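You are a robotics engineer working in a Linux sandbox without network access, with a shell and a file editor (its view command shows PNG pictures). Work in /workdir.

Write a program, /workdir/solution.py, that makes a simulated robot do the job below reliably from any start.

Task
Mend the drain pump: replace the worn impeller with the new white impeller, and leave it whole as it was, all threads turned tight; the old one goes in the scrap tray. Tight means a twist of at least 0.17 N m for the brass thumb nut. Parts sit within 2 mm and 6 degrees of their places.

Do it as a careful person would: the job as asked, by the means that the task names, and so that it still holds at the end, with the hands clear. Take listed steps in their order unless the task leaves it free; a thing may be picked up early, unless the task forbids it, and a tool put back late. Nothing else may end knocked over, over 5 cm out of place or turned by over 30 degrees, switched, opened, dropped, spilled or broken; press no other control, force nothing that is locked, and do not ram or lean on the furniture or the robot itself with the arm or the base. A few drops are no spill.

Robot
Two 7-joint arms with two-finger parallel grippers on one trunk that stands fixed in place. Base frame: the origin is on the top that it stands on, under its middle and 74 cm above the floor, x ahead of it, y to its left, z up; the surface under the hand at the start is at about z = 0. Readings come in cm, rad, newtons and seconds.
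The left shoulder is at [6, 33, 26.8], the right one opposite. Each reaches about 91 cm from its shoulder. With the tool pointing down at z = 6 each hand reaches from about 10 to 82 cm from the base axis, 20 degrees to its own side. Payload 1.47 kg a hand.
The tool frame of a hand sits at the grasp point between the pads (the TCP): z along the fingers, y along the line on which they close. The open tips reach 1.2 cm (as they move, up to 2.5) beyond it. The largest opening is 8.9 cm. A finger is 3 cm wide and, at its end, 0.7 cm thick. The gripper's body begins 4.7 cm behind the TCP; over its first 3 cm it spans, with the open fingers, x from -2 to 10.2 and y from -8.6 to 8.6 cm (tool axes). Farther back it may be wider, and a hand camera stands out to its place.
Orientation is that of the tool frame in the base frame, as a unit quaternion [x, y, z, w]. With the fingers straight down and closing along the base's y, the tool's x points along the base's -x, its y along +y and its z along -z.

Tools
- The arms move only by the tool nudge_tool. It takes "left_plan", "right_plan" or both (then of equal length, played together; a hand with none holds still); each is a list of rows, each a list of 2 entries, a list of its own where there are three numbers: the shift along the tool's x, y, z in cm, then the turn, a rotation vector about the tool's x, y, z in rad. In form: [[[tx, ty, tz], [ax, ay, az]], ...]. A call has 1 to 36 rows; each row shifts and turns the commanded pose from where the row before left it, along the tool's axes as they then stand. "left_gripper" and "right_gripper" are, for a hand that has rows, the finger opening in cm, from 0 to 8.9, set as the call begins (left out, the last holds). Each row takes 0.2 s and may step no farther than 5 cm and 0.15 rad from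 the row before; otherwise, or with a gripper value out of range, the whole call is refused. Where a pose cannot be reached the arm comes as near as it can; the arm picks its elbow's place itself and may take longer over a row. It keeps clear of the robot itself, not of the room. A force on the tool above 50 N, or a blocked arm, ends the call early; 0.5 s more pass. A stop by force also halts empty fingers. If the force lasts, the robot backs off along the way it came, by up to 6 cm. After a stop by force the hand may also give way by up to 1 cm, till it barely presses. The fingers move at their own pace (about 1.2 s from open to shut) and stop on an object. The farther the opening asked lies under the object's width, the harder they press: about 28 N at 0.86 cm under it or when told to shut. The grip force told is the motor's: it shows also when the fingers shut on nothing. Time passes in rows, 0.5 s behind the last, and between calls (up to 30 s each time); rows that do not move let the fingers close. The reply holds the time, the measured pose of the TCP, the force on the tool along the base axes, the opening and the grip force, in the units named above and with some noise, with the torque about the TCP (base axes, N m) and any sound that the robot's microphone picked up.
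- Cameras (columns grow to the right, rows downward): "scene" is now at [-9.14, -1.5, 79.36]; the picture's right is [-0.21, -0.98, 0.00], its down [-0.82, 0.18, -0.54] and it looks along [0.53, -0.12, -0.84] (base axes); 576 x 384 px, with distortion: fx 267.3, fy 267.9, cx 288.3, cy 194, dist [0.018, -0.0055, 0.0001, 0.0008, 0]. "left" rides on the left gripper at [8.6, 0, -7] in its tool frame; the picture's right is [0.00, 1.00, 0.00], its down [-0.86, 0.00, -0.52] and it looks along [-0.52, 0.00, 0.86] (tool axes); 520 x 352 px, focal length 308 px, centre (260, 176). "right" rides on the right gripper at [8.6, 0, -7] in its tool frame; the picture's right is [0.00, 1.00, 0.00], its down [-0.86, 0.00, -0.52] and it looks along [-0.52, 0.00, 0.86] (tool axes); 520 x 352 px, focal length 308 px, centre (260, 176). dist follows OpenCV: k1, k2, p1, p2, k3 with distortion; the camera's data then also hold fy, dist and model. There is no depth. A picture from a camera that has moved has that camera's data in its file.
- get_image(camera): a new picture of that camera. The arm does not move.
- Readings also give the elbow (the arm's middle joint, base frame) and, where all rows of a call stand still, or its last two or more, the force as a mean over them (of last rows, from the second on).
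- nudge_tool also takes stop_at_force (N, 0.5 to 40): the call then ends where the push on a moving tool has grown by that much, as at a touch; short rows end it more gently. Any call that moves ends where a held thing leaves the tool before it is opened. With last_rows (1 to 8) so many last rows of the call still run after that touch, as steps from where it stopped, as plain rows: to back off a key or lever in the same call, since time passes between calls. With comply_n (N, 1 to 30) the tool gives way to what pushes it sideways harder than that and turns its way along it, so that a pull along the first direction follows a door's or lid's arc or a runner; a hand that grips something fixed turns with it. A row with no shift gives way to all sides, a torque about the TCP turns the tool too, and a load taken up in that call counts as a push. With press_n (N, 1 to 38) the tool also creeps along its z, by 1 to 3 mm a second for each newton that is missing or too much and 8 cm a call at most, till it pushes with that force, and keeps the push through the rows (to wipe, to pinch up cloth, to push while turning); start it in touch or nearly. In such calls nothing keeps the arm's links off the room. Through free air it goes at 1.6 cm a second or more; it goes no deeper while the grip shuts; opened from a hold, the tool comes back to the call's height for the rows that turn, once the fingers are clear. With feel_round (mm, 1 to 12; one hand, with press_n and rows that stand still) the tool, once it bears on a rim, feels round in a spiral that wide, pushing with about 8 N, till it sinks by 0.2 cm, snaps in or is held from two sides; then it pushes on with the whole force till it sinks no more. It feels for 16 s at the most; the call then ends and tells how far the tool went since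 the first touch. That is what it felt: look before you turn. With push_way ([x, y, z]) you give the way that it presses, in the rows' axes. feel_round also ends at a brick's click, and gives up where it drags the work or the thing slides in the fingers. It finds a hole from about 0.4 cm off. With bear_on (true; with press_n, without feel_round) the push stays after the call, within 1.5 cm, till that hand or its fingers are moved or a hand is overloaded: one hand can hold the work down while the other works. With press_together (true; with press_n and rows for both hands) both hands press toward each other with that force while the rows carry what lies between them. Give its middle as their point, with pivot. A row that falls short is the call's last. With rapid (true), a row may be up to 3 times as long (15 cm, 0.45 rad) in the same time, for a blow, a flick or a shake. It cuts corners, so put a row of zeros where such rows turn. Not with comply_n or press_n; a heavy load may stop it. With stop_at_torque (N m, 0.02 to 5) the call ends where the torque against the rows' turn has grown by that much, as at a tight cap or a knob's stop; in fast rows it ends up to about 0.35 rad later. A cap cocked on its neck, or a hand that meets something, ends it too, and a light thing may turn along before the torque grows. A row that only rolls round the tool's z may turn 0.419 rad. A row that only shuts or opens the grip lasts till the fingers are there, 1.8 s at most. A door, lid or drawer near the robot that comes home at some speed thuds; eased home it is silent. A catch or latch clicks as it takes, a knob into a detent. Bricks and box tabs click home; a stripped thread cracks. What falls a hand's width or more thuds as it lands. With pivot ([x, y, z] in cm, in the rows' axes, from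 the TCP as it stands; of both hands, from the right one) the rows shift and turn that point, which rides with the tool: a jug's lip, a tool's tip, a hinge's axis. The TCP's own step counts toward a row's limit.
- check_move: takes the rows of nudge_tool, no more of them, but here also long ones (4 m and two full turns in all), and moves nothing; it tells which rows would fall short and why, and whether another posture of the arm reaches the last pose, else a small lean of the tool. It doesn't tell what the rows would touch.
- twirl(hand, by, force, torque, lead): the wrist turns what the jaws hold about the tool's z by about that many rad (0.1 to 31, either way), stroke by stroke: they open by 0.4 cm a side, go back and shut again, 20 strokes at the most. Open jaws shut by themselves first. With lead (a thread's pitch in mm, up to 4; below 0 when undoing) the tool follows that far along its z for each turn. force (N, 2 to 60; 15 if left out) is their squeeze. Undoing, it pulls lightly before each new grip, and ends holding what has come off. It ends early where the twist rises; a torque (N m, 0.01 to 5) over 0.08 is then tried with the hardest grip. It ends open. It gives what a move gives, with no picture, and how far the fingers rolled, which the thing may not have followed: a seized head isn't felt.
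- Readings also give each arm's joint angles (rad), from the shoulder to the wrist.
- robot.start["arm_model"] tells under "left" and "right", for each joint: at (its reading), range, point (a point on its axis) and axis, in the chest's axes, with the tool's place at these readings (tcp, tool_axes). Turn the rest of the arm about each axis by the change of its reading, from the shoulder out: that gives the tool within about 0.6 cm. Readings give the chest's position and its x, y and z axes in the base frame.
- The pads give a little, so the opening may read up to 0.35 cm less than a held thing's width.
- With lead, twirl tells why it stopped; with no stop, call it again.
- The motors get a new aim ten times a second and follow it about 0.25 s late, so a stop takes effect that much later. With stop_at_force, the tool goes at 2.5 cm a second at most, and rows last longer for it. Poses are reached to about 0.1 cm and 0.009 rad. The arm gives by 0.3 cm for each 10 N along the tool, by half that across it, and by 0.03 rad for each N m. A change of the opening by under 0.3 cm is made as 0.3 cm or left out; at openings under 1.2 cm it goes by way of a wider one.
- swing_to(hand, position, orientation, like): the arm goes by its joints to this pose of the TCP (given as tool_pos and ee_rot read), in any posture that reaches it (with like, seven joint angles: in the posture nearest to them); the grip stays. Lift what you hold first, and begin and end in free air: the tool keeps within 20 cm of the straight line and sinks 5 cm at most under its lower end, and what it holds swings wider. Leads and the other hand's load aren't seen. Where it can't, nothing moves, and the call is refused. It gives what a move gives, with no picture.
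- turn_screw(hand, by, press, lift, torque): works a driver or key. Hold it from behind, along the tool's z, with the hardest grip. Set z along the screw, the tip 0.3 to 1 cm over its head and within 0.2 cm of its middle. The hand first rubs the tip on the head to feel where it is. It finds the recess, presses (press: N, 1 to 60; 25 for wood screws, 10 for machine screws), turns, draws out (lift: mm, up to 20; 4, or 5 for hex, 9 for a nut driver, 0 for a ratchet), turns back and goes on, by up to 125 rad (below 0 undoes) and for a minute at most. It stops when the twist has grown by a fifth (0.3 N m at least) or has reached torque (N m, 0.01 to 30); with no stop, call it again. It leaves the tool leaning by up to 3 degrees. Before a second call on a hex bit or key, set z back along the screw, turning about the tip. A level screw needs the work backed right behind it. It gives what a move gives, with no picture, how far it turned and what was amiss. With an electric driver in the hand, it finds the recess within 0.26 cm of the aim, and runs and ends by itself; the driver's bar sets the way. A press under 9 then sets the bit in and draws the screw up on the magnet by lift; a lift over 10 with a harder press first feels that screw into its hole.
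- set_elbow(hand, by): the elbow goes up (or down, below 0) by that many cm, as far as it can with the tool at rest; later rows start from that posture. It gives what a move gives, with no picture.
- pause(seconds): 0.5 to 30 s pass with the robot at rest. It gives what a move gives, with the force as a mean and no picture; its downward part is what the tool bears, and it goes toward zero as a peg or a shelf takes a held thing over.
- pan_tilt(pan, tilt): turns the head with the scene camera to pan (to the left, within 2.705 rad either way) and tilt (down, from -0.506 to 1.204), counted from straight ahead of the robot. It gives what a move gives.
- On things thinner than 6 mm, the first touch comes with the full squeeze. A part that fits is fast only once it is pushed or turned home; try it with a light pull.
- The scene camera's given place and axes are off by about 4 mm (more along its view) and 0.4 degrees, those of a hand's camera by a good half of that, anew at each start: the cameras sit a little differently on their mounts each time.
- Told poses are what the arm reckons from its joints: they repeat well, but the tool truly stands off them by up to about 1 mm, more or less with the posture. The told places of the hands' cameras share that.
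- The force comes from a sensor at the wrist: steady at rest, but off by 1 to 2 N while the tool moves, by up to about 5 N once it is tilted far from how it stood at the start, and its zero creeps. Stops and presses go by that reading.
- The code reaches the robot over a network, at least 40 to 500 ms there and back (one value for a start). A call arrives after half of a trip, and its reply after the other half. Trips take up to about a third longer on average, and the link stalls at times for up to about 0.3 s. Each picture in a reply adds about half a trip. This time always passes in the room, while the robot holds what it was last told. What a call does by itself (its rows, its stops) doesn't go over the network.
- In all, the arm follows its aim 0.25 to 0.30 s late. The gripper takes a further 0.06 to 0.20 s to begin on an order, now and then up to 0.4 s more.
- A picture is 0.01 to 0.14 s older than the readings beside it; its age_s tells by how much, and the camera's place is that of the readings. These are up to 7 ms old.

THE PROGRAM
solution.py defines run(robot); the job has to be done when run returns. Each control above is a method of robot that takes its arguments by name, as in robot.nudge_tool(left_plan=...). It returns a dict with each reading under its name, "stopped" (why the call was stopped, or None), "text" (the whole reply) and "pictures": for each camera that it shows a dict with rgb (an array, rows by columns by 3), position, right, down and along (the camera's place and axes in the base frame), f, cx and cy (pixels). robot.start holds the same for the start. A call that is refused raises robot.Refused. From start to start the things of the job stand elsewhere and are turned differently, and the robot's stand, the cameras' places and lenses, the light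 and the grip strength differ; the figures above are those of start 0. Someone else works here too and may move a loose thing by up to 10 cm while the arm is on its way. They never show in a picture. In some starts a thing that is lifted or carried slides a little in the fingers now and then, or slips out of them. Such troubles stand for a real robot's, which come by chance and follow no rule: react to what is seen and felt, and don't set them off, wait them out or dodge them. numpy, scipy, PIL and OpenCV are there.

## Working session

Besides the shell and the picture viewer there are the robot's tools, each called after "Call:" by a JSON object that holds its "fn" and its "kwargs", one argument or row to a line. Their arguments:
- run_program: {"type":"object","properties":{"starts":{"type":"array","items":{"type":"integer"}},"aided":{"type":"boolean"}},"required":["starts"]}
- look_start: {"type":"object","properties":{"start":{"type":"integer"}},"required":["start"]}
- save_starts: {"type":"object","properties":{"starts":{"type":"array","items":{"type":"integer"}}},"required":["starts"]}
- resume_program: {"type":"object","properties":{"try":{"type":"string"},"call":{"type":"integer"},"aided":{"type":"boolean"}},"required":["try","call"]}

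Start 0 reads:
time_s: 0.0
left_tool_pos: [39.15, 0.94, 39.6]
left_ee_rot: [0.0, 1.0, 0.0, 0.0]
left_force: [0.1, -0.2, 0.1]
left_torque: [0.03, 0.01, 0.0]
left_gripper_width: 8.88
left_grasp_force: 0.1
left_joint angles: [0.614, -0.031, 0.152, 1.593, 0.005, 1.58, -2.375]
left_elbow: [8.99, 29.89, 56.28]
right_tool_pos: [43.68, -44.57, 35.09]
right_ee_rot: [0.0, 1.0, 0.0, 0.0]
right_force: [0.0, 0.1, 0.0]
right_torque: [-0.01, -0.01, 0.0]
right_gripper_width: 8.88
right_grasp_force: 0.1
right_joint angles: [-1.229, -0.414, 0.74, 1.97, 0.276, 1.487, 2.587]
right_elbow: [6.61, -23.99, 55.2]
chest position: [-0.0, -0.02, 26.81]
chest axes: [[1.0, 0.0, 0.0], [0.0, 1.0, 0.0], [0.0, 0.0, 1.0]]
head pan, tilt: [-0.216, 1.002]
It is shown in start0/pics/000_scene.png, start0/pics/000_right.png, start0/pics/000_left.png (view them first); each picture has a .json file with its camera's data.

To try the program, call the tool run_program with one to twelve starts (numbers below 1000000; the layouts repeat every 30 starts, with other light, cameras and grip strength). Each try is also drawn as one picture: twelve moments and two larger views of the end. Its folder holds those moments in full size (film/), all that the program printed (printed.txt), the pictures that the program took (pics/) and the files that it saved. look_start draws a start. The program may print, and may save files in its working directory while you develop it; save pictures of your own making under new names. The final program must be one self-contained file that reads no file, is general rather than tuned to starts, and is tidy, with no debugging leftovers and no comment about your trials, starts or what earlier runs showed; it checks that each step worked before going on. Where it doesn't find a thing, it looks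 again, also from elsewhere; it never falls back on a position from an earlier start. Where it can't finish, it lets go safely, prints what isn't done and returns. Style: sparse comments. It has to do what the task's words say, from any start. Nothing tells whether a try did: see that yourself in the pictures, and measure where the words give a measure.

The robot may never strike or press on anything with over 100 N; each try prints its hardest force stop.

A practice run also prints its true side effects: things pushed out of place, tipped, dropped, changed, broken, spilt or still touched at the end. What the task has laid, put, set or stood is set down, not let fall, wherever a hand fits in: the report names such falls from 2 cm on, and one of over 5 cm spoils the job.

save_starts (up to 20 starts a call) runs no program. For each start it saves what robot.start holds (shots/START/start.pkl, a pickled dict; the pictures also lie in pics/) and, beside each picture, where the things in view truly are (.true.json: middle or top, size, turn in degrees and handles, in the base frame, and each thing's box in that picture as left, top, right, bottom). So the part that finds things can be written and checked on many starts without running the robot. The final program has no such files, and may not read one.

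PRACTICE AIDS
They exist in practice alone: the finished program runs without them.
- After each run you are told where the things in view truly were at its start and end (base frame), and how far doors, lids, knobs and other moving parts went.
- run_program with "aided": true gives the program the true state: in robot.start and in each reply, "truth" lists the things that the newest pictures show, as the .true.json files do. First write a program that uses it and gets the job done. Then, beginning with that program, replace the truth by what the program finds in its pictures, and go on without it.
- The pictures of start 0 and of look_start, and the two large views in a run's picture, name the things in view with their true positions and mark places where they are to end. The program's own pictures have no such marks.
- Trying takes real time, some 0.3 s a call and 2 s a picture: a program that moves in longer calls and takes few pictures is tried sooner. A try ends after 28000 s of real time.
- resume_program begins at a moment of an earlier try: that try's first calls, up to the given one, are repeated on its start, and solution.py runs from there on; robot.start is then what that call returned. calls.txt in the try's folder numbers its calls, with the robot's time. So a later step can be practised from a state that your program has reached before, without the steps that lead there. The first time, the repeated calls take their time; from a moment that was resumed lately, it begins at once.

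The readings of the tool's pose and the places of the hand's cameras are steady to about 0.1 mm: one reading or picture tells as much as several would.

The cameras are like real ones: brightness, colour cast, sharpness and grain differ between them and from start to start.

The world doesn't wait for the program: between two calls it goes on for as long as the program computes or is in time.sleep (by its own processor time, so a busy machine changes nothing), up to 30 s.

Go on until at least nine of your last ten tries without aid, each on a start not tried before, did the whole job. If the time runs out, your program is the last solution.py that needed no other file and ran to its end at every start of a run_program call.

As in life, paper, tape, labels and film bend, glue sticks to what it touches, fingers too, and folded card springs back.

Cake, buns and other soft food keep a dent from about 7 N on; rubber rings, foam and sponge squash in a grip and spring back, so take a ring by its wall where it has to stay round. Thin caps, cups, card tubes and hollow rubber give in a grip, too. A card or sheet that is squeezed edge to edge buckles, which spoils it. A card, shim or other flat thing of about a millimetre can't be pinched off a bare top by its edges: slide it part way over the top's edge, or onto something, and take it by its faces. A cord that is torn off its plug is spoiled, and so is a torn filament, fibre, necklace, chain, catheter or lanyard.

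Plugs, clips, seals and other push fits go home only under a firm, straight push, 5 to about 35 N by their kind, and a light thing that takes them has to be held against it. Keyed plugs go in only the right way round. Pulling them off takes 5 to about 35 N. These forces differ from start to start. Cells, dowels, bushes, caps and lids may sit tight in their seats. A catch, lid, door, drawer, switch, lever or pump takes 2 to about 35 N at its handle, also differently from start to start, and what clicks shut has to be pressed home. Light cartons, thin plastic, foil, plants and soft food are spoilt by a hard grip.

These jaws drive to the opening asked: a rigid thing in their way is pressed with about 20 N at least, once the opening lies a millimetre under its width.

```bash
cd /workdir; ls -laR . | head -50; cat start0/pics/*.json; nproc; free -g; python3 -c "import cv2, scipy, numpy; print(cv2.__version__, scipy.__version__, numpy.__version__)"; pip list 2>/dev/null
```

```text
.:
total 16
drwxr-xr-x  4 agent agent 4096 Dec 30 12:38 .
drwxr-xr-x 22 root  root  4096 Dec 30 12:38 ..
drwxr-xr-x  2 agent agent 4096 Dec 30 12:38 pics
drwxr-xr-x  3 agent agent 4096 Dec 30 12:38 start0

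./pics:
total 8
drwxr-xr-x 2 agent agent 4096 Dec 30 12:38 .
drwxr-xr-x 4 agent agent 4096 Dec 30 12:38 ..

./start0:
total 12
drwxr-xr-x 3 agent agent 4096 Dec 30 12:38 .
drwxr-xr-x 4 agent agent 4096 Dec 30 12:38 ..
drwxr-xr-x 2 agent agent 4096 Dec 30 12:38 pics

./start0/pics:
total 752
drwxr-xr-x 2 agent agent   4096 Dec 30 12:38 .
drwxr-xr-x 3 agent agent   4096 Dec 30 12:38 ..
-rw-r--r-- 1 agent agent    191 Jan  1  1970 000_left.json
-rw-r--r-- 1 agent agent 237015 Jan  1  1970 000_left.png
-rw-r--r-- 1 agent agent    193 Jan  1  1970 000_right.json
-rw-r--r-- 1 agent agent 209696 Jan  1  1970 000_right.png
-rw-r--r-- 1 agent agent    272 Jan  1  1970 000_scene.json
-rw-r--r-- 1 agent agent 296324 Jan  1  1970 000_scene.png
{"position": [30.65, 0.91, 46.64], "right": [-0.0011, 1.0, 0.0015], "down": [0.8562, 0.0002, 0.5167], "along": [0.5167, 0.0019, -0.8562], "f": 307.5, "cx": 260.0, "cy": 176.0, "age_s": 0.017}{"position": [35.16, -44.67, 42.13], "right": [-0.0009, 1.0, 0.0002], "down": [0.8559, 0.0007, 0.5172], "along": [0.5172, 0.0007, -0.8559], "f": 307.5, "cx": 260.0, "cy": 176.0, "age_s": 0.021}{"position": [-9.14, -1.5, 79.36], "right": [-0.2139, -0.9768, 0.0], "down": [-0.8227, 0.1802, -0.5391], "along": [0.5266, -0.1153, -0.8422], "f": 267.3, "cx": 288.3, "cy": 194.0, "fy": 267.9, "dist": [0.018, -0.0055, 0.0001, 0.0008, 0], "model": "radial", "age_s": 0.042}2
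               total        used        free      shared  buff/cache   available
Mem:               3           0           3           0           0           3
Swap:              0           0           0
4.12.0 1.16.1 2.3.5
```

View /workdir/start0/pics/000_scene.png

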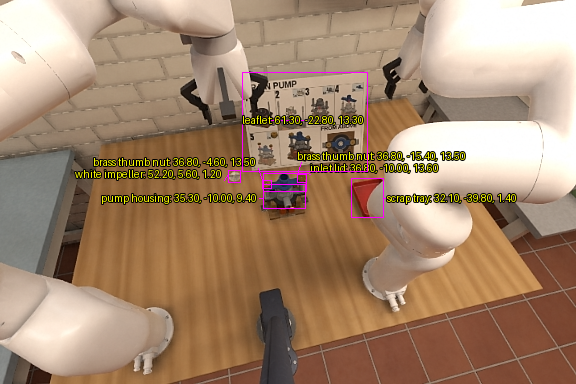

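View /workdir/start0/pics/000_right.png

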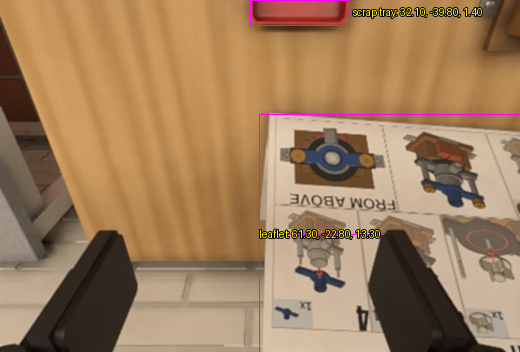

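View /workdir/start0/pics/000_left.png

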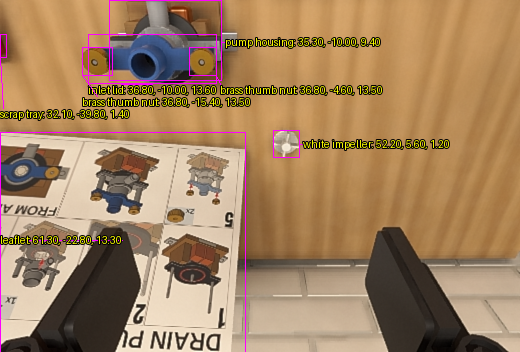

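Call:
{"fn": "save_starts", "kwargs": {
  "starts": [0,1,2,3,4,5,6,7,8,9,10,11,12,13,14,15,16,17,18,19]
}}

```text
shots/0: start.pkl, pics/000_scene.true.json, pics/000_right.true.json, pics/000_left.true.json
shots/1: start.pkl, pics/000_scene.true.json, pics/000_right.true.json, pics/000_left.true.json
shots/2: start.pkl, pics/000_scene.true.json, pics/000_right.true.json, pics/000_left.true.json
shots/3: start.pkl, pics/000_scene.true.json, pics/000_right.true.json, pics/000_left.true.json
shots/4: start.pkl, pics/000_scene.true.json, pics/000_right.true.json, pics/000_left.true.json
shots/5: start.pkl, pics/000_scene.true.json, pics/000_right.true.json, pics/000_left.true.json
shots/6: start.pkl, pics/000_scene.true.json, pics/000_right.true.json, pics/000_left.true.json
shots/7: start.pkl, pics/000_scene.true.json, pics/000_right.true.json, pics/000_left.true.json
shots/8: start.pkl, pics/000_scene.true.json, pics/000_right.true.json, pics/000_left.true.json
shots/9: start.pkl, pics/000_scene.true.json, pics/000_right.true.json, pics/000_left.true.json
shots/10: start.pkl, pics/000_scene.true.json, pics/000_right.true.json, pics/000_left.true.json
shots/11: start.pkl, pics/000_scene.true.json, pics/000_right.true.json, pics/000_left.true.json
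shots/12: start.pkl, pics/000_scene.true.json, pics/000_right.true.json, pics/000_left.true.json
shots/13: start.pkl, pics/000_scene.true.json, pics/000_right.true.json, pics/000_left.true.json
shots/14: start.pkl, pics/000_scene.true.json, pics/000_right.true.json, pics/000_left.true.json
shots/15: start.pkl, pics/000_scene.true.json, pics/000_right.true.json, pics/000_left.true.json
shots/16: start.pkl, pics/000_scene.true.json, pics/000_right.true.json, pics/000_left.true.json
shots/17: start.pkl, pics/000_scene.true.json, pics/000_right.true.json, pics/000_left.true.json
shots/18: start.pkl, pics/000_scene.true.json, pics/000_right.true.json, pics/000_left.true.json
shots/19: start.pkl, pics/000_scene.true.json, pics/000_right.true.json, pics/000_left.true.json
```

Call:
{"fn": "look_start", "kwargs": {
  "start": 1
}}

```text
time_s: 0.0
left_tool_pos: [38.45, 7.46, 40.45]
left_ee_rot: [0.0, 1.0, 0.0, 0.0]
left_force: [-0.1, 0.1, 0.1]
left_torque: [-0.01, -0.02, 0.0]
left_gripper_width: 8.88
left_grasp_force: 0.2
left_joint angles: [0.635, -0.19, 0.026, 1.737, 0.005, 1.593, -2.48]
left_elbow: [5.62, 33.1, 56.6]
right_tool_pos: [31.92, -22.71, 37.96]
right_ee_rot: [0.0, 1.0, 0.0, -0.001]
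right_force: [0.0, -0.1, 0.0]
right_torque: [0.01, 0.0, 0.0]
right_gripper_width: 8.88
right_grasp_force: 0.1
right_joint angles: [1.084, -0.749, -0.421, 2.161, -0.283, 1.681, -2.405]
right_elbow: [0.21, -48.5, 51.5]
chest position: [0.0, -0.0, 26.79]
chest axes: [[1.0, 0.0, 0.0], [0.0, 1.0, 0.0], [0.0, 0.0, 1.0]]
head pan, tilt: [-0.187, 1.058]
pictures: runs/002_start1/pics/000_scene.png, runs/002_start1/pics/000_right.png, runs/002_start1/pics/000_left.png
```

```bash
cd /workdir; ls -R shots/0; for f in shots/0/pics/*.true.json; do echo $f; cat $f; echo; done; python3 -c "
import pickle
d=pickle.load(open('shots/0/start.pkl','rb'))
for k,v in d.items():
    if k=='pictures':
        for c,p in v.items(): print(c,{a:(b if a!='rgb' else b.shape) for a,b in p.items()})
    else: print(k,repr(v))
"
```

```text
shots/0:
pics
start.pkl

shots/0/pics:
000_left.json
000_left.png
000_left.true.json
000_right.json
000_right.png
000_right.true.json
000_scene.json
000_scene.png
000_scene.true.json
shots/0/pics/000_left.true.json
{"time_s": 0.0, "things": [{"name": "white impeller", "centre": [52.2, 5.6, 1.2], "size": [4.2, 4.2, 2.3], "yaw": 81.0, "tilt": 0, "foot_top_z": [0.0, 2.3], "box": [273, 130, 299, 157]}, {"name": "pump housing", "centre": [35.3, -10.0, 9.4], "size": [13.0, 8.8, 5.2], "yaw": -90.0, "tilt": 0, "foot_top_z": [6.8, 12.0], "box": [109, 0, 221, 80]}, {"name": "inlet lid", "centre": [36.8, -10.0, 13.6], "size": [13.0, 4.8, 4.4], "yaw": -90.0, "tilt": 0, "foot_top_z": [11.4, 15.8], "box": [88, 34, 216, 83]}, {"name": "brass thumb nut", "centre": [36.8, -4.6, 13.5], "size": [2.5, 2.5, 1.5], "yaw": -90.0, "tilt": 0, "foot_top_z": [12.8, 14.3], "box": [189, 47, 216, 75]}, {"name": "brass thumb nut", "centre": [36.8, -15.4, 13.5], "size": [2.5, 2.5, 1.5], "yaw": -90.0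, "tilt": 0, "foot_top_z": [12.8, 14.3], "box": [82, 47, 112, 75]}, {"name": "scrap tray", "centre": [32.1, -39.8, 1.4], "size": [11.0, 13.0, 2.8], "yaw": -91.0, "tilt": 0, "foot_top_z": [0.0, 2.8], "box": [0, 34, 6, 57]}, {"name": "leaflet", "centre": [61.3, -22.8, 13.3], "size": [42.0, 19.3, 26.5], "yaw": -95.0, "tilt": 0, "foot_top_z": [0.0, 26.5], "box": [0, 132, 245, 352]}]}
shots/0/pics/000_right.true.json
{"time_s": 0.0, "things": [{"name": "white impeller", "centre": [52.2, 5.6, 1.2], "size": [4.2, 4.2, 2.3], "yaw": 81.0, "tilt": 0, "foot_top_z": [0.0, 2.3]}, {"name": "pump housing", "centre": [35.3, -10.0, 9.4], "size": [13.0, 8.8, 5.2], "yaw": -90.0, "tilt": 0, "foot_top_z": [6.8, 12.0]}, {"name": "inlet lid", "centre": [36.8, -10.0, 13.6], "size": [13.0, 4.8, 4.4], "yaw": -90.0, "tilt": 0, "foot_top_z": [11.4, 15.8]}, {"name": "brass thumb nut", "centre": [36.8, -4.6, 13.5], "size": [2.5, 2.5, 1.5], "yaw": -90.0, "tilt": 0, "foot_top_z": [12.8, 14.3]}, {"name": "brass thumb nut", "centre": [36.8, -15.4, 13.5], "size": [2.5, 2.5, 1.5], "yaw": -90.0, "tilt": 0, "foot_top_z": [12.8, 14.3]}, {"name": "scrap tray", "centre": [32.1, -39.8, 1.4], "size": [11.0, 13.0, 2.8], "yaw": -91.0, "tilt": 0, "foot_top_z": [0.0, 2.8], "box": [250, 0, 349, 25]}, {"name": "leaflet", "centre": [61.3, -22.8, 13.3], "size": [42.0, 19.3, 26.5], "yaw": -95.0, "tilt": 0, "foot_top_z": [0.0, 26.5], "box": [259, 114, 520, 352]}]}
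shots/0/pics/000_scene.true.json
{"time_s": 0.0, "things": [{"name": "white impeller", "centre": [52.2, 5.6, 1.2], "size": [4.2, 4.2, 2.3], "yaw": 81.0, "tilt": 0, "foot_top_z": [0.0, 2.3], "box": [228, 170, 240, 182]}, {"name": "pump housing", "centre": [35.3, -10.0, 9.4], "size": [13.0, 8.8, 5.2], "yaw": -90.0, "tilt": 0, "foot_top_z": [6.8, 12.0], "box": [263, 184, 305, 208]}, {"name": "inlet lid", "centre": [36.8, -10.0, 13.6], "size": [13.0, 4.8, 4.4], "yaw": -90.0, "tilt": 0, "foot_top_z": [11.4, 15.8], "box": [263, 173, 306, 191]}, {"name": "brass thumb nut", "centre": [36.8, -4.6, 13.5], "size": [2.5, 2.5, 1.5], "yaw": -90.0, "tilt": 0, "foot_top_z": [12.8, 14.3], "box": [262, 180, 271, 188]}, {"name": "brass thumb nut", "centre": [36.8, -15.4, 13.5], "size": [2.5, 2.5, 1.5], "yaw": -90.0, "tilt": 0, "foot_top_z": [12.8, 14.3], "box": [297, 174, 306, 182]}, {"name": "scrap tray", "centre": [32.1, -39.8, 1.4], "size": [11.0, 13.0, 2.8], "yaw": -91.0, "tilt": 0, "foot_top_z": [0.0, 2.8], "box": [351, 178, 383, 217]}, {"name": "leaflet", "centre": [61.3, -22.8, 13.3], "size": [42.0, 19.3, 26.5], "yaw": -95.0, "tilt": 0, "foot_top_z": [0.0, 26.5], "box": [242, 72, 367, 171]}]}
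stopped None
text 'time_s: 0.0\nleft_tool_pos: [39.15, 0.94, 39.6]\nleft_ee_rot: [0.0, 1.0, 0.0, 0.0]\nleft_force: [0.1, -0.2, 0.1]\nleft_torque: [0.03, 0.01, 0.0]\nleft_gripper_width: 8.88\nleft_grasp_force: 0.1\nleft_joint angles: [0.614, -0.031, 0.152, 1.593, 0.005, 1.58, -2.375]\nleft_elbow: [8.99, 29.89, 56.28]\nright_tool_pos: [43.68, -44.57, 35.09]\nright_ee_rot: [0.0, 1.0, 0.0, 0.0]\nright_force: [0.0, 0.1, 0.0]\nright_torque: [-0.01, -0.01, 0.0]\nright_gripper_width: 8.88\nright_grasp_force: 0.1\nright_joint angles: [-1.229, -0.414, 0.74, 1.97, 0.276, 1.487, 2.587]\nright_elbow: [6.61, -23.99, 55.2]\nchest position: [-0.0, -0.02, 26.81]\nchest axes: [[1.0, 0.0, 0.0], [0.0, 1.0, 0.0], [0.0, 0.0, 1.0]]\nhead pan, tilt: [-0.216, 1.002]'
time_s 0.0
left_tool_pos [39.15, 0.94, 39.6]
left_ee_rot [0.0, 1.0, 0.0, 0.0]
left_force [0.1, -0.2, 0.1]
left_torque [0.03, 0.01, 0.0]
left_gripper_width 8.88
left_grasp_force 0.1
left_joint angles [0.614, -0.031, 0.152, 1.593, 0.005, 1.58, -2.375]
left_elbow [8.99, 29.89, 56.28]
right_tool_pos [43.68, -44.57, 35.09]
right_ee_rot [0.0, 1.0, 0.0, 0.0]
right_force [0.0, 0.1, 0.0]
right_torque [-0.01, -0.01, 0.0]
right_gripper_width 8.88
right_grasp_force 0.1
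right_joint angles [-1.229, -0.414, 0.74, 1.97, 0.276, 1.487, 2.587]
right_elbow [6.61, -23.99, 55.2]
chest position [-0.0, -0.02, 26.81]
chest axes [[1.0, 0.0, 0.0], [0.0, 1.0, 0.0], [0.0, 0.0, 1.0]]
head pan, tilt [-0.216, 1.002]
scene {'position': array([-9.14, -1.5 , 79.36]), 'right': array([-0.2139, -0.9768,  0.    ]), 'down': array([-0.8227,  0.1802, -0.5391]), 'along': array([ 0.5266, -0.1153, -0.8422]), 'f': 267.3, 'cx': 288.3, 'cy': 194.0, 'fy': 267.9, 'dist': array([ 0.018 , -0.0055,  0.0001,  0.0008,  0.    ]), 'model': 'radial', 'age_s': 0.042, 'rgb': (384, 576, 3)}
right {'position': array([ 35.16, -44.67,  42.13]), 'right': array([-9.e-04,  1.e+00,  2.e-04]), 'down': array([8.559e-01, 7.000e-04, 5.172e-01]), 'along': array([ 5.172e-01,  7.000e-04, -8.559e-01]), 'f': 307.5, 'cx': 260.0, 'cy': 176.0, 'age_s': 0.021, 'rgb': (352, 520, 3)}
left {'position': array([30.65,  0.91, 46.64]), 'right': array([-0.0011,  1.    ,  0.0015]), 'down': array([8.562e-01, 2.000e-04, 5.167e-01]), 'along': array([ 0.5167,  0.0019, -0.8562]), 'f': 307.5, 'cx': 260.0, 'cy': 176.0, 'age_s': 0.017, 'rgb': (352, 520, 3)}
arm_model {'left': {'at': [0.61401, -0.03159, 0.15115, 1.59401, 0.00454, 1.579, -2.37609], 'range': [[-3.05433, 3.05433], [-2.02458, 2.05949], [-3.05433, 3.05433], [-0.05236, 3.15905], [-3.05433, 3.05433], [-1.65806, 3.10669], [-3.05433, 3.05433]], 'point': [[6.0, 33.0, 0.0], [6.0, 33.0, 0.0], [5.25, 33.53, 29.29], [9.03, 29.9, 29.45], [33.66, 6.19, 37.48], [33.66, 6.19, 37.48], [39.15, 0.93, 27.78]], 'axis': [[0.0, 0.0, -1.0], [0.5761, 0.8174, 0.0], [0.0258, -0.0182, -0.9995], [0.6926, 0.7213, 0.0047], [-0.7213, 0.6926, -0.008], [0.6926, 0.7213, 0.0002], [0.0001, -0.0003, 1.0]], 'slides': [False, False, False, False, False, False, False], 'tcp': [39.14, 0.94, 12.8],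 'tool_axes': [[-1.0, -0.0004, 0.0001], [-0.0004, 1.0, 0.0003], [-0.0001, 0.0003, -1.0]]}, 'right': {'at': [-1.22819, -0.41434, 0.74037, 1.97135, 0.27594, 1.48685, 2.58623], 'range': [[-3.05433, 3.05433], [-2.02458, 2.05949], [-3.05433, 3.05433], [-0.05236, 3.15905], [-3.05433, 3.05433], [-1.65806, 3.10669], [-3.05433, 3.05433]], 'point': [[6.0, -33.0, 0.0], [6.0, -33.0, 0.0], [2.04, -21.89, 26.82], [6.56, -24.04, 28.38], [37.21, -40.56, 32.97], [37.21, -40.56, 32.97], [43.67, -44.57, 23.27]], 'axis': [[0.0, 0.0, 1.0], [0.9419, 0.336, 0.0], [-0.1353, 0.3793, 0.9153], [0.4878, 0.8296, -0.2716], [0.8469, -0.5252, -0.0832], [0.527, 0.8499, -0.0002], [0.0005, -0.0006, -1.0]], 'slides': [False, False, False, False, False, False, False], 'tcp': [43.68, -44.58, 8.29], 'tool_axes': [[-1.0, -0.0002, -0.0005], [-0.0002, 1.0, -0.0006], [0.0005, -0.0006, -1.0]]}}
```

Call:
{"fn": "save_starts", "kwargs": {
  "starts": [20,21,22,23,24,25,26,27,28,29]
}}

```text
shots/20: start.pkl, pics/000_scene.true.json, pics/000_right.true.json, pics/000_left.true.json
shots/21: start.pkl, pics/000_scene.true.json, pics/000_right.true.json, pics/000_left.true.json
shots/22: start.pkl, pics/000_scene.true.json, pics/000_right.true.json, pics/000_left.true.json
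shots/23: start.pkl, pics/000_scene.true.json, pics/000_right.true.json, pics/000_left.true.json
shots/24: start.pkl, pics/000_scene.true.json, pics/000_right.true.json, pics/000_left.true.json
shots/25: start.pkl, pics/000_scene.true.json, pics/000_right.true.json, pics/000_left.true.json
shots/26: start.pkl, pics/000_scene.true.json, pics/000_right.true.json, pics/000_left.true.json
shots/27: start.pkl, pics/000_scene.true.json, pics/000_right.true.json, pics/000_left.true.json
shots/28: start.pkl, pics/000_scene.true.json, pics/000_right.true.json, pics/000_left.true.json
shots/29: start.pkl, pics/000_scene.true.json, pics/000_right.true.json, pics/000_left.true.json
```

```bash
cd /workdir; python3 -c "
import json,pickle
for s in range(30):
    d=json.load(open(f'shots/{s}/pics/000_scene.true.json'))
    st=pickle.load(open(f'shots/{s}/start.pkl','rb'))
    print(s, 'L',st['left_tool_pos'],'R',st['right_tool_pos'], st['head pan, tilt'], st['chest position'])
    for t in d['things']:
        print('    ',t['name'],t['centre'],t['size'],t['yaw'],t['foot_top_z'], 'box' in t)
"
```

```text
0 L [39.15, 0.94, 39.6] R [43.68, -44.57, 35.09] [-0.216, 1.002] [-0.0, -0.02, 26.81]
     white impeller [52.2, 5.6, 1.2] [4.2, 4.2, 2.3] 81.0 [0.0, 2.3] True
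     pump housing [35.3, -10.0, 9.4] [13.0, 8.8, 5.2] -90.0 [6.8, 12.0] True
     inlet lid [36.8, -10.0, 13.6] [13.0, 4.8, 4.4] -90.0 [11.4, 15.8] True
     brass thumb nut [36.8, -4.6, 13.5] [2.5, 2.5, 1.5] -90.0 [12.8, 14.3] True
     brass thumb nut [36.8, -15.4, 13.5] [2.5, 2.5, 1.5] -90.0 [12.8, 14.3] True
     scrap tray [32.1, -39.8, 1.4] [11.0, 13.0, 2.8] -91.0 [0.0, 2.8] True
     leaflet [61.3, -22.8, 13.3] [42.0, 19.3, 26.5] -95.0 [0.0, 26.5] True
1 L [38.45, 7.46, 40.45] R [31.92, -22.71, 37.96] [-0.187, 1.058] [0.0, -0.0, 26.79]
     white impeller [23.6, 12.8, 1.2] [4.2, 4.2, 2.3] 99.0 [0.0, 2.3] True
     pump housing [35.3, -5.0, 9.4] [13.0, 8.8, 5.2] -90.0 [6.8, 12.0] True
     inlet lid [36.8, -5.0, 13.6] [13.0, 4.8, 4.4] -90.0 [11.4, 15.8] True
     brass thumb nut [36.8, 0.4, 13.5] [2.5, 2.5, 1.5] -90.0 [12.8, 14.3] True
     brass thumb nut [36.8, -10.4, 13.5] [2.5, 2.5, 1.5] -90.0 [12.8, 14.3] TrueTraceback (most recent call last):
  File "<string>", line 8, in <module>
    print('    ',t['name'],t['centre'],t['size'],t['yaw'],t['foot_top_z'], 'box' in t)
                           ~^^^^^^^^^^
KeyError: 'centre'
```

```bash
cd /workdir; mkdir -p v; python3 -c "
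from PIL import Image
for k in range(3):
    im=Image.new('RGB',(576*3,384*4))
    for i in range(10):
        s=k*10+i
        im.paste(Image.open(f'shots/{s}/pics/000_scene.png'),((i%3)*576,(i//3)*384))
    im.save(f'v/scenes{k}.png')
"
```

```text
(no output)
```

```bash
cd /workdir; cat shots/1/pics/000_scene.true.json; echo; python3 -c "
import json,pickle
for s in range(30):
    T={}
    for c in ['scene','left','right']:
        d=json.load(open(f'shots/{s}/pics/000_{c}.true.json'))
        for i,t in enumerate(d['things']):
            if 'centre' in t: T.setdefault((t['name'],tuple(t['centre'])),[t,''])[1]+= c[0] if 'box' in t else ''
    st=pickle.load(open(f'shots/{s}/start.pkl','rb'))
    print(s, 'L',st['left_tool_pos'],'R',st['right_tool_pos'], st['head pan, tilt'], st['chest position'])
    for (t,c) in T.values():
        if t['name'] in ('brass thumb nut','pump housing'): continue
        print('    ',t['name'],t['centre'],t['size'],t['yaw'],t['foot_top_z'], c)
"
```

```text
{"time_s": 0.0, "things": [{"name": "white impeller", "centre": [23.6, 12.8, 1.2], "size": [4.2, 4.2, 2.3], "yaw": 99.0, "tilt": 0, "foot_top_z": [0.0, 2.3], "box": [223, 224, 236, 237]}, {"name": "pump housing", "centre": [35.3, -5.0, 9.4], "size": [13.0, 8.8, 5.2], "yaw": -90.0, "tilt": 0, "foot_top_z": [6.8, 12.0], "box": [255, 171, 294, 193]}, {"name": "inlet lid", "centre": [36.8, -5.0, 13.6], "size": [13.0, 4.8, 4.4], "yaw": -90.0, "tilt": 0, "foot_top_z": [11.4, 15.8], "box": [254, 160, 294, 177]}, {"name": "brass thumb nut", "centre": [36.8, 0.4, 13.5], "size": [2.5, 2.5, 1.5], "yaw": -90.0, "tilt": 0, "foot_top_z": [12.8, 14.3], "box": [253, 167, 261, 175]}, {"name": "brass thumb nut", "centre": [36.8, -10.4, 13.5], "size": [2.5, 2.5, 1.5], "yaw": -90.0, "tilt": 0, "foot_top_z":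 [12.8, 14.3], "box": [286, 161, 294, 169]}, {"name": "scrap tray inside", "top": [35.7, -38.3, 0.3], "size": [9.6, 11.6], "yaw": -57.0}, {"name": "scrap tray", "centre": [35.7, -38.3, 1.4], "size": [11.0, 13.0, 2.8], "yaw": -57.0, "tilt": 0, "foot_top_z": [0.0, 2.8], "box": [341, 156, 387, 196]}, {"name": "leaflet", "centre": [66.6, 6.5, 13.3], "size": [42.0, 19.3, 26.5], "yaw": -89.0, "tilt": 0, "foot_top_z": [0.0, 26.5], "box": [157, 59, 291, 160]}]}
0 L [39.15, 0.94, 39.6] R [43.68, -44.57, 35.09] [-0.216, 1.002] [-0.0, -0.02, 26.81]
     white impeller [52.2, 5.6, 1.2] [4.2, 4.2, 2.3] 81.0 [0.0, 2.3] sl
     inlet lid [36.8, -10.0, 13.6] [13.0, 4.8, 4.4] -90.0 [11.4, 15.8] sl
     scrap tray [32.1, -39.8, 1.4] [11.0, 13.0, 2.8] -91.0 [0.0, 2.8] slr
     leaflet [61.3, -22.8, 13.3] [42.0, 19.3, 26.5] -95.0 [0.0, 26.5] slr
1 L [38.45, 7.46, 40.45] R [31.92, -22.71, 37.96] [-0.187, 1.058] [0.0, -0.0, 26.79]
     white impeller [23.6, 12.8, 1.2] [4.2, 4.2, 2.3] 99.0 [0.0, 2.3] s
     inlet lid [36.8, -5.0, 13.6] [13.0, 4.8, 4.4] -90.0 [11.4, 15.8] slr
     scrap tray [35.7, -38.3, 1.4] [11.0, 13.0, 2.8] -57.0 [0.0, 2.8] sr
     leaflet [66.6, 6.5, 13.3] [42.0, 19.3, 26.5] -89.0 [0.0, 26.5] slr
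2 L [38.94, 4.36, 31.32] R [36.83, -28.06, 38.04] [-0.045, 1.082] [0.02, 0.0, 26.8]
     white impeller [22.6, 33.6, 1.2] [4.2, 4.2, 2.3] 84.0 [0.0, 2.3] s
     inlet lid [31.8, -10.0, 13.6] [13.0, 4.8, 4.4] -90.0 [11.4, 15.8] slr
     leaflet [53.0, -0.5, 13.3] [42.0, 19.3, 26.5] -86.0 [0.0, 26.5] slr
     scrap tray [26.3, -41.7, 1.4] [11.0, 13.0, 2.8] -70.0 [0.0, 2.8] sr
3 L [34.6, 18.33, 35.66] R [36.62, -13.81, 40.46] [-0.197, 1.075] [-0.02, -0.01, 26.79]
     white impeller [31.9, 24.1, 1.2] [4.2, 4.2, 2.3] 70.0 [0.0, 2.3] sl
     inlet lid [36.8, 5.0, 13.6] [13.0, 4.8, 4.4] -90.0 [11.4, 15.8] slr
     leaflet [60.3, 14.8, 13.3] [42.0, 19.3, 26.5] -107.0 [0.0, 26.5] slr
     scrap tray [26.2, -21.4, 1.4] [11.0, 13.0, 2.8] -120.0 [0.0, 2.8] sr
4 L [34.46, 18.57, 42.54] R [37.07, -12.6, 39.3] [0.044, 1.038] [0.02, 0.0, 26.81]
     white impeller [30.7, 17.6, 1.2] [4.2, 4.2, 2.3] 127.0 [0.0, 2.3] slr
     inlet lid [31.8, 5.0, 13.6] [13.0, 4.8, 4.4] -90.0 [11.4, 15.8] slr
     scrap tray [34.1, -25.3, 1.4] [11.0, 13.0, 2.8] -112.0 [0.0, 2.8] slr
     leaflet [63.1, 7.0, 13.3] [42.0, 19.3, 26.5] -90.0 [0.0, 26.5] slr
5 L [37.13, 12.45, 40.84] R [32.2, -22.32, 39.79] [-0.286, 1.061] [0.0, -0.01, 26.8]
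     white impeller [24.7, -4.1, 1.2] [4.2, 4.2, 2.3] -154.0 [0.0, 2.3] sr
     inlet lid [36.8, 0.0, 13.6] [13.0, 4.8, 4.4] -90.0 [11.4, 15.8] slr
     leaflet [58.8, 1.8, 13.3] [42.0, 19.3, 26.5] -105.0 [0.0, 26.5] slr
     scrap tray [37.0, -31.3, 1.4] [11.0, 13.0, 2.8] -78.0 [0.0, 2.8] slr
6 L [37.95, 9.61, 35.23] R [34.03, -19.36, 44.13] [-0.229, 1.051] [0.01, -0.02, 26.79]
     white impeller [25.5, 17.6, 1.2] [4.2, 4.2, 2.3] 148.0 [0.0, 2.3] sr
     inlet lid [26.8, -5.0, 13.6] [13.0, 4.8, 4.4] -90.0 [11.4, 15.8] sr
     leaflet [52.5, 0.5, 13.3] [42.0, 19.3, 26.5] -78.0 [0.0, 26.5] slr
7 L [45.64, 7.6, 42.99] R [31.5, -23.33, 43.72] [-0.215, 1.059] [-0.0, -0.0, 26.79]
     white impeller [41.1, -4.3, 1.2] [4.2, 4.2, 2.3] -165.0 [0.0, 2.3] lr
     inlet lid [31.8, -5.0, 13.6] [13.0, 4.8, 4.4] -90.0 [11.4, 15.8] sr
     scrap tray [27.9, -26.9, 1.4] [11.0, 13.0, 2.8] -76.0 [0.0, 2.8] sr
8 L [37.07, 12.69, 41.42] R [36.21, -14.9, 35.59] [-0.173, 1.049] [0.02, 0.02, 26.8]
     white impeller [36.5, 28.8, 1.2] [4.2, 4.2, 2.3] -18.0 [0.0, 2.3] sl
     inlet lid [36.8, 0.0, 13.6] [13.0, 4.8, 4.4] -90.0 [11.4, 15.8] slr
     scrap tray [26.7, -25.0, 1.4] [11.0, 13.0, 2.8] -69.0 [0.0, 2.8] slr
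     leaflet [62.2, 0.0, 13.3] [42.0, 19.3, 26.5] -77.0 [0.0, 26.5] slr
9 L [36.33, 14.67, 42.76] R [36.29, -14.81, 42.19] [-0.487, 1.018] [0.01, 0.02, 26.79]
     white impeller [30.9, 15.8, 1.2] [4.2, 4.2, 2.3] -106.0 [0.0, 2.3] slr
     inlet lid [36.8, 0.0, 13.6] [13.0, 4.8, 4.4] -90.0 [11.4, 15.8] slr
     leaflet [56.4, 1.3, 13.3] [42.0, 19.3, 26.5] -76.0 [0.0, 26.5] slr
10 L [35.36, 16.81, 42.46] R [36.5, -14.21, 34.01] [-0.145, 1.047] [0.02, 0.0, 26.82]
     white impeller [27.3, 13.8, 1.2] [4.2, 4.2, 2.3] 155.0 [0.0, 2.3] slr
     inlet lid [36.8, 5.0, 13.6] [13.0, 4.8, 4.4] -90.0 [11.4, 15.8] slr
     scrap tray [26.7, -25.4, 1.4] [11.0, 13.0, 2.8] -82.0 [0.0, 2.8] slr
     leaflet [63.4, -1.3, 13.3] [42.0, 19.3, 26.5] -103.0 [0.0, 26.5] slr
11 L [37.61, 11.0, 35.94] R [32.49, -22.04, 38.99] [-0.342, 1.019] [-0.01, -0.01, 26.81]
     white impeller [32.5, 10.2, 1.2] [4.2, 4.2, 2.3] -28.0 [0.0, 2.3] slr
     inlet lid [36.8, -5.0, 13.6] [13.0, 4.8, 4.4] -90.0 [11.4, 15.8] slr
     leaflet [64.2, -1.2, 13.3] [42.0, 19.3, 26.5] -82.0 [0.0, 26.5] slr
     scrap tray [39.4, -42.7, 1.4] [11.0, 13.0, 2.8] -56.0 [0.0, 2.8] sr
12 L [37.23, 12.09, 44.13] R [36.68, -28.19, 38.23] [-0.291, 1.045] [-0.0, 0.0, 26.79]
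     white impeller [28.5, 7.6, 1.2] [4.2, 4.2, 2.3] 112.0 [0.0, 2.3] sl
     inlet lid [36.8, -5.0, 13.6] [13.0, 4.8, 4.4] -90.0 [11.4, 15.8] slr
     scrap tray [36.5, -30.5, 1.4] [11.0, 13.0, 2.8] -59.0 [0.0, 2.8] slr
13 L [37.98, 9.42, 43.0] R [32.37, -22.03, 38.72] [-0.243, 1.051] [-0.0, -0.01, 26.81]
     white impeller [25.5, 8.4, 1.2] [4.2, 4.2, 2.3] 21.0 [0.0, 2.3] sr
     inlet lid [36.8, -5.0, 13.6] [13.0, 4.8, 4.4] -90.0 [11.4, 15.8] slr
     scrap tray [36.5, -37.0, 1.4] [11.0, 13.0, 2.8] -109.0 [0.0, 2.8] sr
     leaflet [61.6, -0.8, 13.3] [42.0, 19.3, 26.5] -79.0 [0.0, 26.5] slr
14 L [41.42, 20.74, 43.89] R [35.65, -16.38, 35.17] [0.042, 1.054] [-0.0, 0.0, 26.79]
     white impeller [24.4, 18.6, 1.2] [4.2, 4.2, 2.3] -100.0 [0.0, 2.3] s
     inlet lid [36.8, 0.0, 13.6] [13.0, 4.8, 4.4] -90.0 [11.4, 15.8] slr
     scrap tray [32.4, -23.4, 1.4] [11.0, 13.0, 2.8] -122.0 [0.0, 2.8] sr
     leaflet [60.3, -9.3, 13.3] [42.0, 19.3, 26.5] -87.0 [0.0, 26.5] slr
15 L [37.73, 10.57, 42.52] R [35.35, -16.82, 36.13] [-0.253, 1.155] [0.01, 0.01, 26.8]
     white impeller [11.9, 14.3, 1.2] [4.2, 4.2, 2.3] -126.0 [0.0, 2.3] s
     inlet lid [21.8, 0.0, 13.6] [13.0, 4.8, 4.4] -90.0 [11.4, 15.8] s
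     leaflet [45.7, 0.0, 13.3] [42.0, 19.3, 26.5] -88.0 [0.0, 26.5] slr
     scrap tray [32.4, -30.9, 1.4] [11.0, 13.0, 2.8] -115.0 [0.0, 2.8] slr
16 L [33.63, 20.08, 40.05] R [37.85, -9.76, 35.36] [-0.03, 1.065] [0.02, 0.01, 26.8]
     white impeller [41.3, 17.8, 1.2] [4.2, 4.2, 2.3] 157.0 [0.0, 2.3] slr
     inlet lid [36.8, 5.0, 13.6] [13.0, 4.8, 4.4] -90.0 [11.4, 15.8] slr
     leaflet [57.5, -6.9, 13.3] [42.0, 19.3, 26.5] -95.0 [0.0, 26.5] slr
     scrap tray [28.1, -25.6, 1.4] [11.0, 13.0, 2.8] -126.0 [0.0, 2.8] sr
17 L [37.69, 10.61, 41.59] R [35.58, -29.53, 35.84] [-0.155, 1.035] [0.01, 0.0, 26.8]
     white impeller [26.7, 4.6, 1.2] [4.2, 4.2, 2.3] -110.0 [0.0, 2.3] s
     inlet lid [36.8, -5.0, 13.6] [13.0, 4.8, 4.4] -90.0 [11.4, 15.8] slr
     scrap tray [32.0, -29.3, 1.4] [11.0, 13.0, 2.8] -109.0 [0.0, 2.8] slr
     leaflet [57.9, -10.6, 13.3] [42.0, 19.3, 26.5] -97.0 [0.0, 26.5] slr
18 L [35.73, 15.99, 38.51] R [37.82, -10.13, 43.38] [-0.133, 1.061] [0.0, 0.0, 26.8]
     white impeller [21.6, 13.3, 1.2] [4.2, 4.2, 2.3] 48.0 [0.0, 2.3] s
     inlet lid [31.8, 5.0, 13.6] [13.0, 4.8, 4.4] -90.0 [11.4, 15.8] slr
     leaflet [53.5, 14.1, 13.3] [42.0, 19.3, 26.5] -99.0 [0.0, 26.5] slr
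19 L [39.17, -1.68, 40.59] R [36.06, -28.97, 36.42] [-0.466, 1.059] [-0.01, 0.01, 26.8]
     white impeller [22.8, 12.8, 1.2] [4.2, 4.2, 2.3] 178.0 [0.0, 2.3] s
     inlet lid [31.8, -10.0, 13.6] [13.0, 4.8, 4.4] -90.0 [11.4, 15.8] slr
     worn impeller [31.8, -10.0, 8.0] [4.2, 4.2, 2.3] -90.0 [6.8, 9.1] l
     leaflet [49.6, 0.9, 13.3] [42.0, 19.3, 26.5] -80.0 [0.0, 26.5] slr
     scrap tray [33.8, -47.1, 1.4] [11.0, 13.0, 2.8] -91.0 [0.0, 2.8] sr
20 L [38.47, 6.99, 44.25] R [31.76, -23.0, 40.89] [-0.185, 1.072] [0.0, -0.02, 26.81]
     white impeller [35.1, 24.9, 1.2] [4.2, 4.2, 2.3] 17.0 [0.0, 2.3] sl
     inlet lid [31.8, -5.0, 13.6] [13.0, 4.8, 4.4] -90.0 [11.4, 15.8] slr
     leaflet [52.7, -11.3, 13.3] [42.0, 19.3, 26.5] -94.0 [0.0, 26.5] slr
21 L [32.34, 22.17, 44.0] R [36.73, -13.58, 43.21] [0.187, 1.19] [0.0, 0.02, 26.78]
     white impeller [47.4, 29.8, 1.2] [4.2, 4.2, 2.3] -45.0 [0.0, 2.3] slr
     inlet lid [31.8, 5.0, 13.6] [13.0, 4.8, 4.4] -90.0 [11.4, 15.8] slr
     leaflet [54.2, -3.1, 13.3] [42.0, 19.3, 26.5] -82.0 [0.0, 26.5] slr
22 L [38.91, 4.11, 31.38] R [33.93, -31.47, 35.9] [-0.286, 1.031] [0.02, 0.02, 26.8]
     white impeller [30.3, 0.3, 1.2] [4.2, 4.2, 2.3] -138.0 [0.0, 2.3] slr
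     inlet lid [36.8, -10.0, 13.6] [13.0, 4.8, 4.4] -90.0 [11.4, 15.8] slr
     leaflet [56.1, 2.5, 13.3] [42.0, 19.3, 26.5] -76.0 [0.0, 26.5] slr
     scrap tray [31.7, -34.3, 1.4] [11.0, 13.0, 2.8] -77.0 [0.0, 2.8] sr
23 L [38.04, 26.38, 37.7] R [45.68, -7.7, 40.75] [-0.143, 1.023] [-0.0, -0.0, 26.79]
     white impeller [38.5, 22.7, 1.2] [4.2, 4.2, 2.3] -29.0 [0.0, 2.3] slr
     inlet lid [31.8, 10.0, 13.6] [13.0, 4.8, 4.4] -90.0 [11.4, 15.8] sl
     leaflet [59.7, 1.8, 13.3] [42.0, 19.3, 26.5] -95.0 [0.0, 26.5] slr
24 L [36.65, 13.76, 35.7] R [33.66, -20.04, 43.5] [-0.328, 1.131] [-0.0, -0.01, 26.8]
     white impeller [19.8, 5.7, 1.2] [4.2, 4.2, 2.3] 42.0 [0.0, 2.3] s
     inlet lid [31.8, 0.0, 13.6] [13.0, 4.8, 4.4] -90.0 [11.4, 15.8] slr
     leaflet [54.9, -10.8, 13.3] [42.0, 19.3, 26.5] -103.0 [0.0, 26.5] slr
     scrap tray [29.4, -30.3, 1.4] [11.0, 13.0, 2.8] -103.0 [0.0, 2.8] sr
25 L [31.29, 23.54, 41.8] R [46.04, -4.8, 34.19] [0.225, 1.033] [-0.02, 0.01, 26.79]
     white impeller [35.8, 24.2, 1.2] [4.2, 4.2, 2.3] 99.0 [0.0, 2.3] sl
     inlet lid [36.8, 10.0, 13.6] [13.0, 4.8, 4.4] -90.0 [11.4, 15.8] slr
     leaflet [63.9, 9.1, 13.3] [42.0, 19.3, 26.5] -99.0 [0.0, 26.5] slr
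     scrap tray [33.1, -5.2, 1.4] [11.0, 13.0, 2.8] -93.0 [0.0, 2.8] slr
26 L [45.72, 7.61, 43.16] R [37.4, -27.31, 36.36] [-0.058, 1.005] [0.01, 0.01, 26.79]
     white impeller [37.5, 9.5, 1.2] [4.2, 4.2, 2.3] 152.0 [0.0, 2.3] slr
     inlet lid [36.8, -5.0, 13.6] [13.0, 4.8, 4.4] -90.0 [11.4, 15.8] slr
     scrap tray [45.9, -31.0, 1.4] [11.0, 13.0, 2.8] -101.0 [0.0, 2.8] slr
     leaflet [61.5, 7.4, 13.3] [42.0, 19.3, 26.5] -78.0 [0.0, 26.5] slr
27 L [35.35, 29.88, 41.67] R [39.06, -2.07, 41.77] [-0.084, 1.08] [0.01, -0.0, 26.8]
     white impeller [26.2, 24.4, 1.2] [4.2, 4.2, 2.3] -67.0 [0.0, 2.3] s
     inlet lid [36.8, 15.0, 13.6] [13.0, 4.8, 4.4] -90.0 [11.4, 15.8] slr
     leaflet [56.8, 20.5, 13.3] [42.0, 19.3, 26.5] -87.0 [0.0, 26.5] slr
28 L [37.73, 10.57, 33.72] R [33.26, -20.69, 40.31] [-0.112, 1.054] [0.0, 0.01, 26.79]
     white impeller [41.3, 28.4, 1.2] [4.2, 4.2, 2.3] 103.0 [0.0, 2.3] sl
     inlet lid [36.8, -5.0, 13.6] [13.0, 4.8, 4.4] -90.0 [11.4, 15.8] slr
     leaflet [59.1, -11.9, 13.3] [42.0, 19.3, 26.5] -92.0 [0.0, 26.5] slr
     scrap tray [24.1, -36.3, 1.4] [11.0, 13.0, 2.8] -120.0 [0.0, 2.8] sr
29 L [37.92, 9.85, 39.56] R [33.65, -19.96, 42.27] [-0.335, 1.077] [0.01, 0.0, 26.81]
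     white impeller [21.0, 17.1, 1.2] [4.2, 4.2, 2.3] 95.0 [0.0, 2.3] s
     inlet lid [36.8, 0.0, 13.6] [13.0, 4.8, 4.4] -90.0 [11.4, 15.8] slr
     leaflet [57.9, 10.8, 13.3] [42.0, 19.3, 26.5] -95.0 [0.0, 26.5] slr
```

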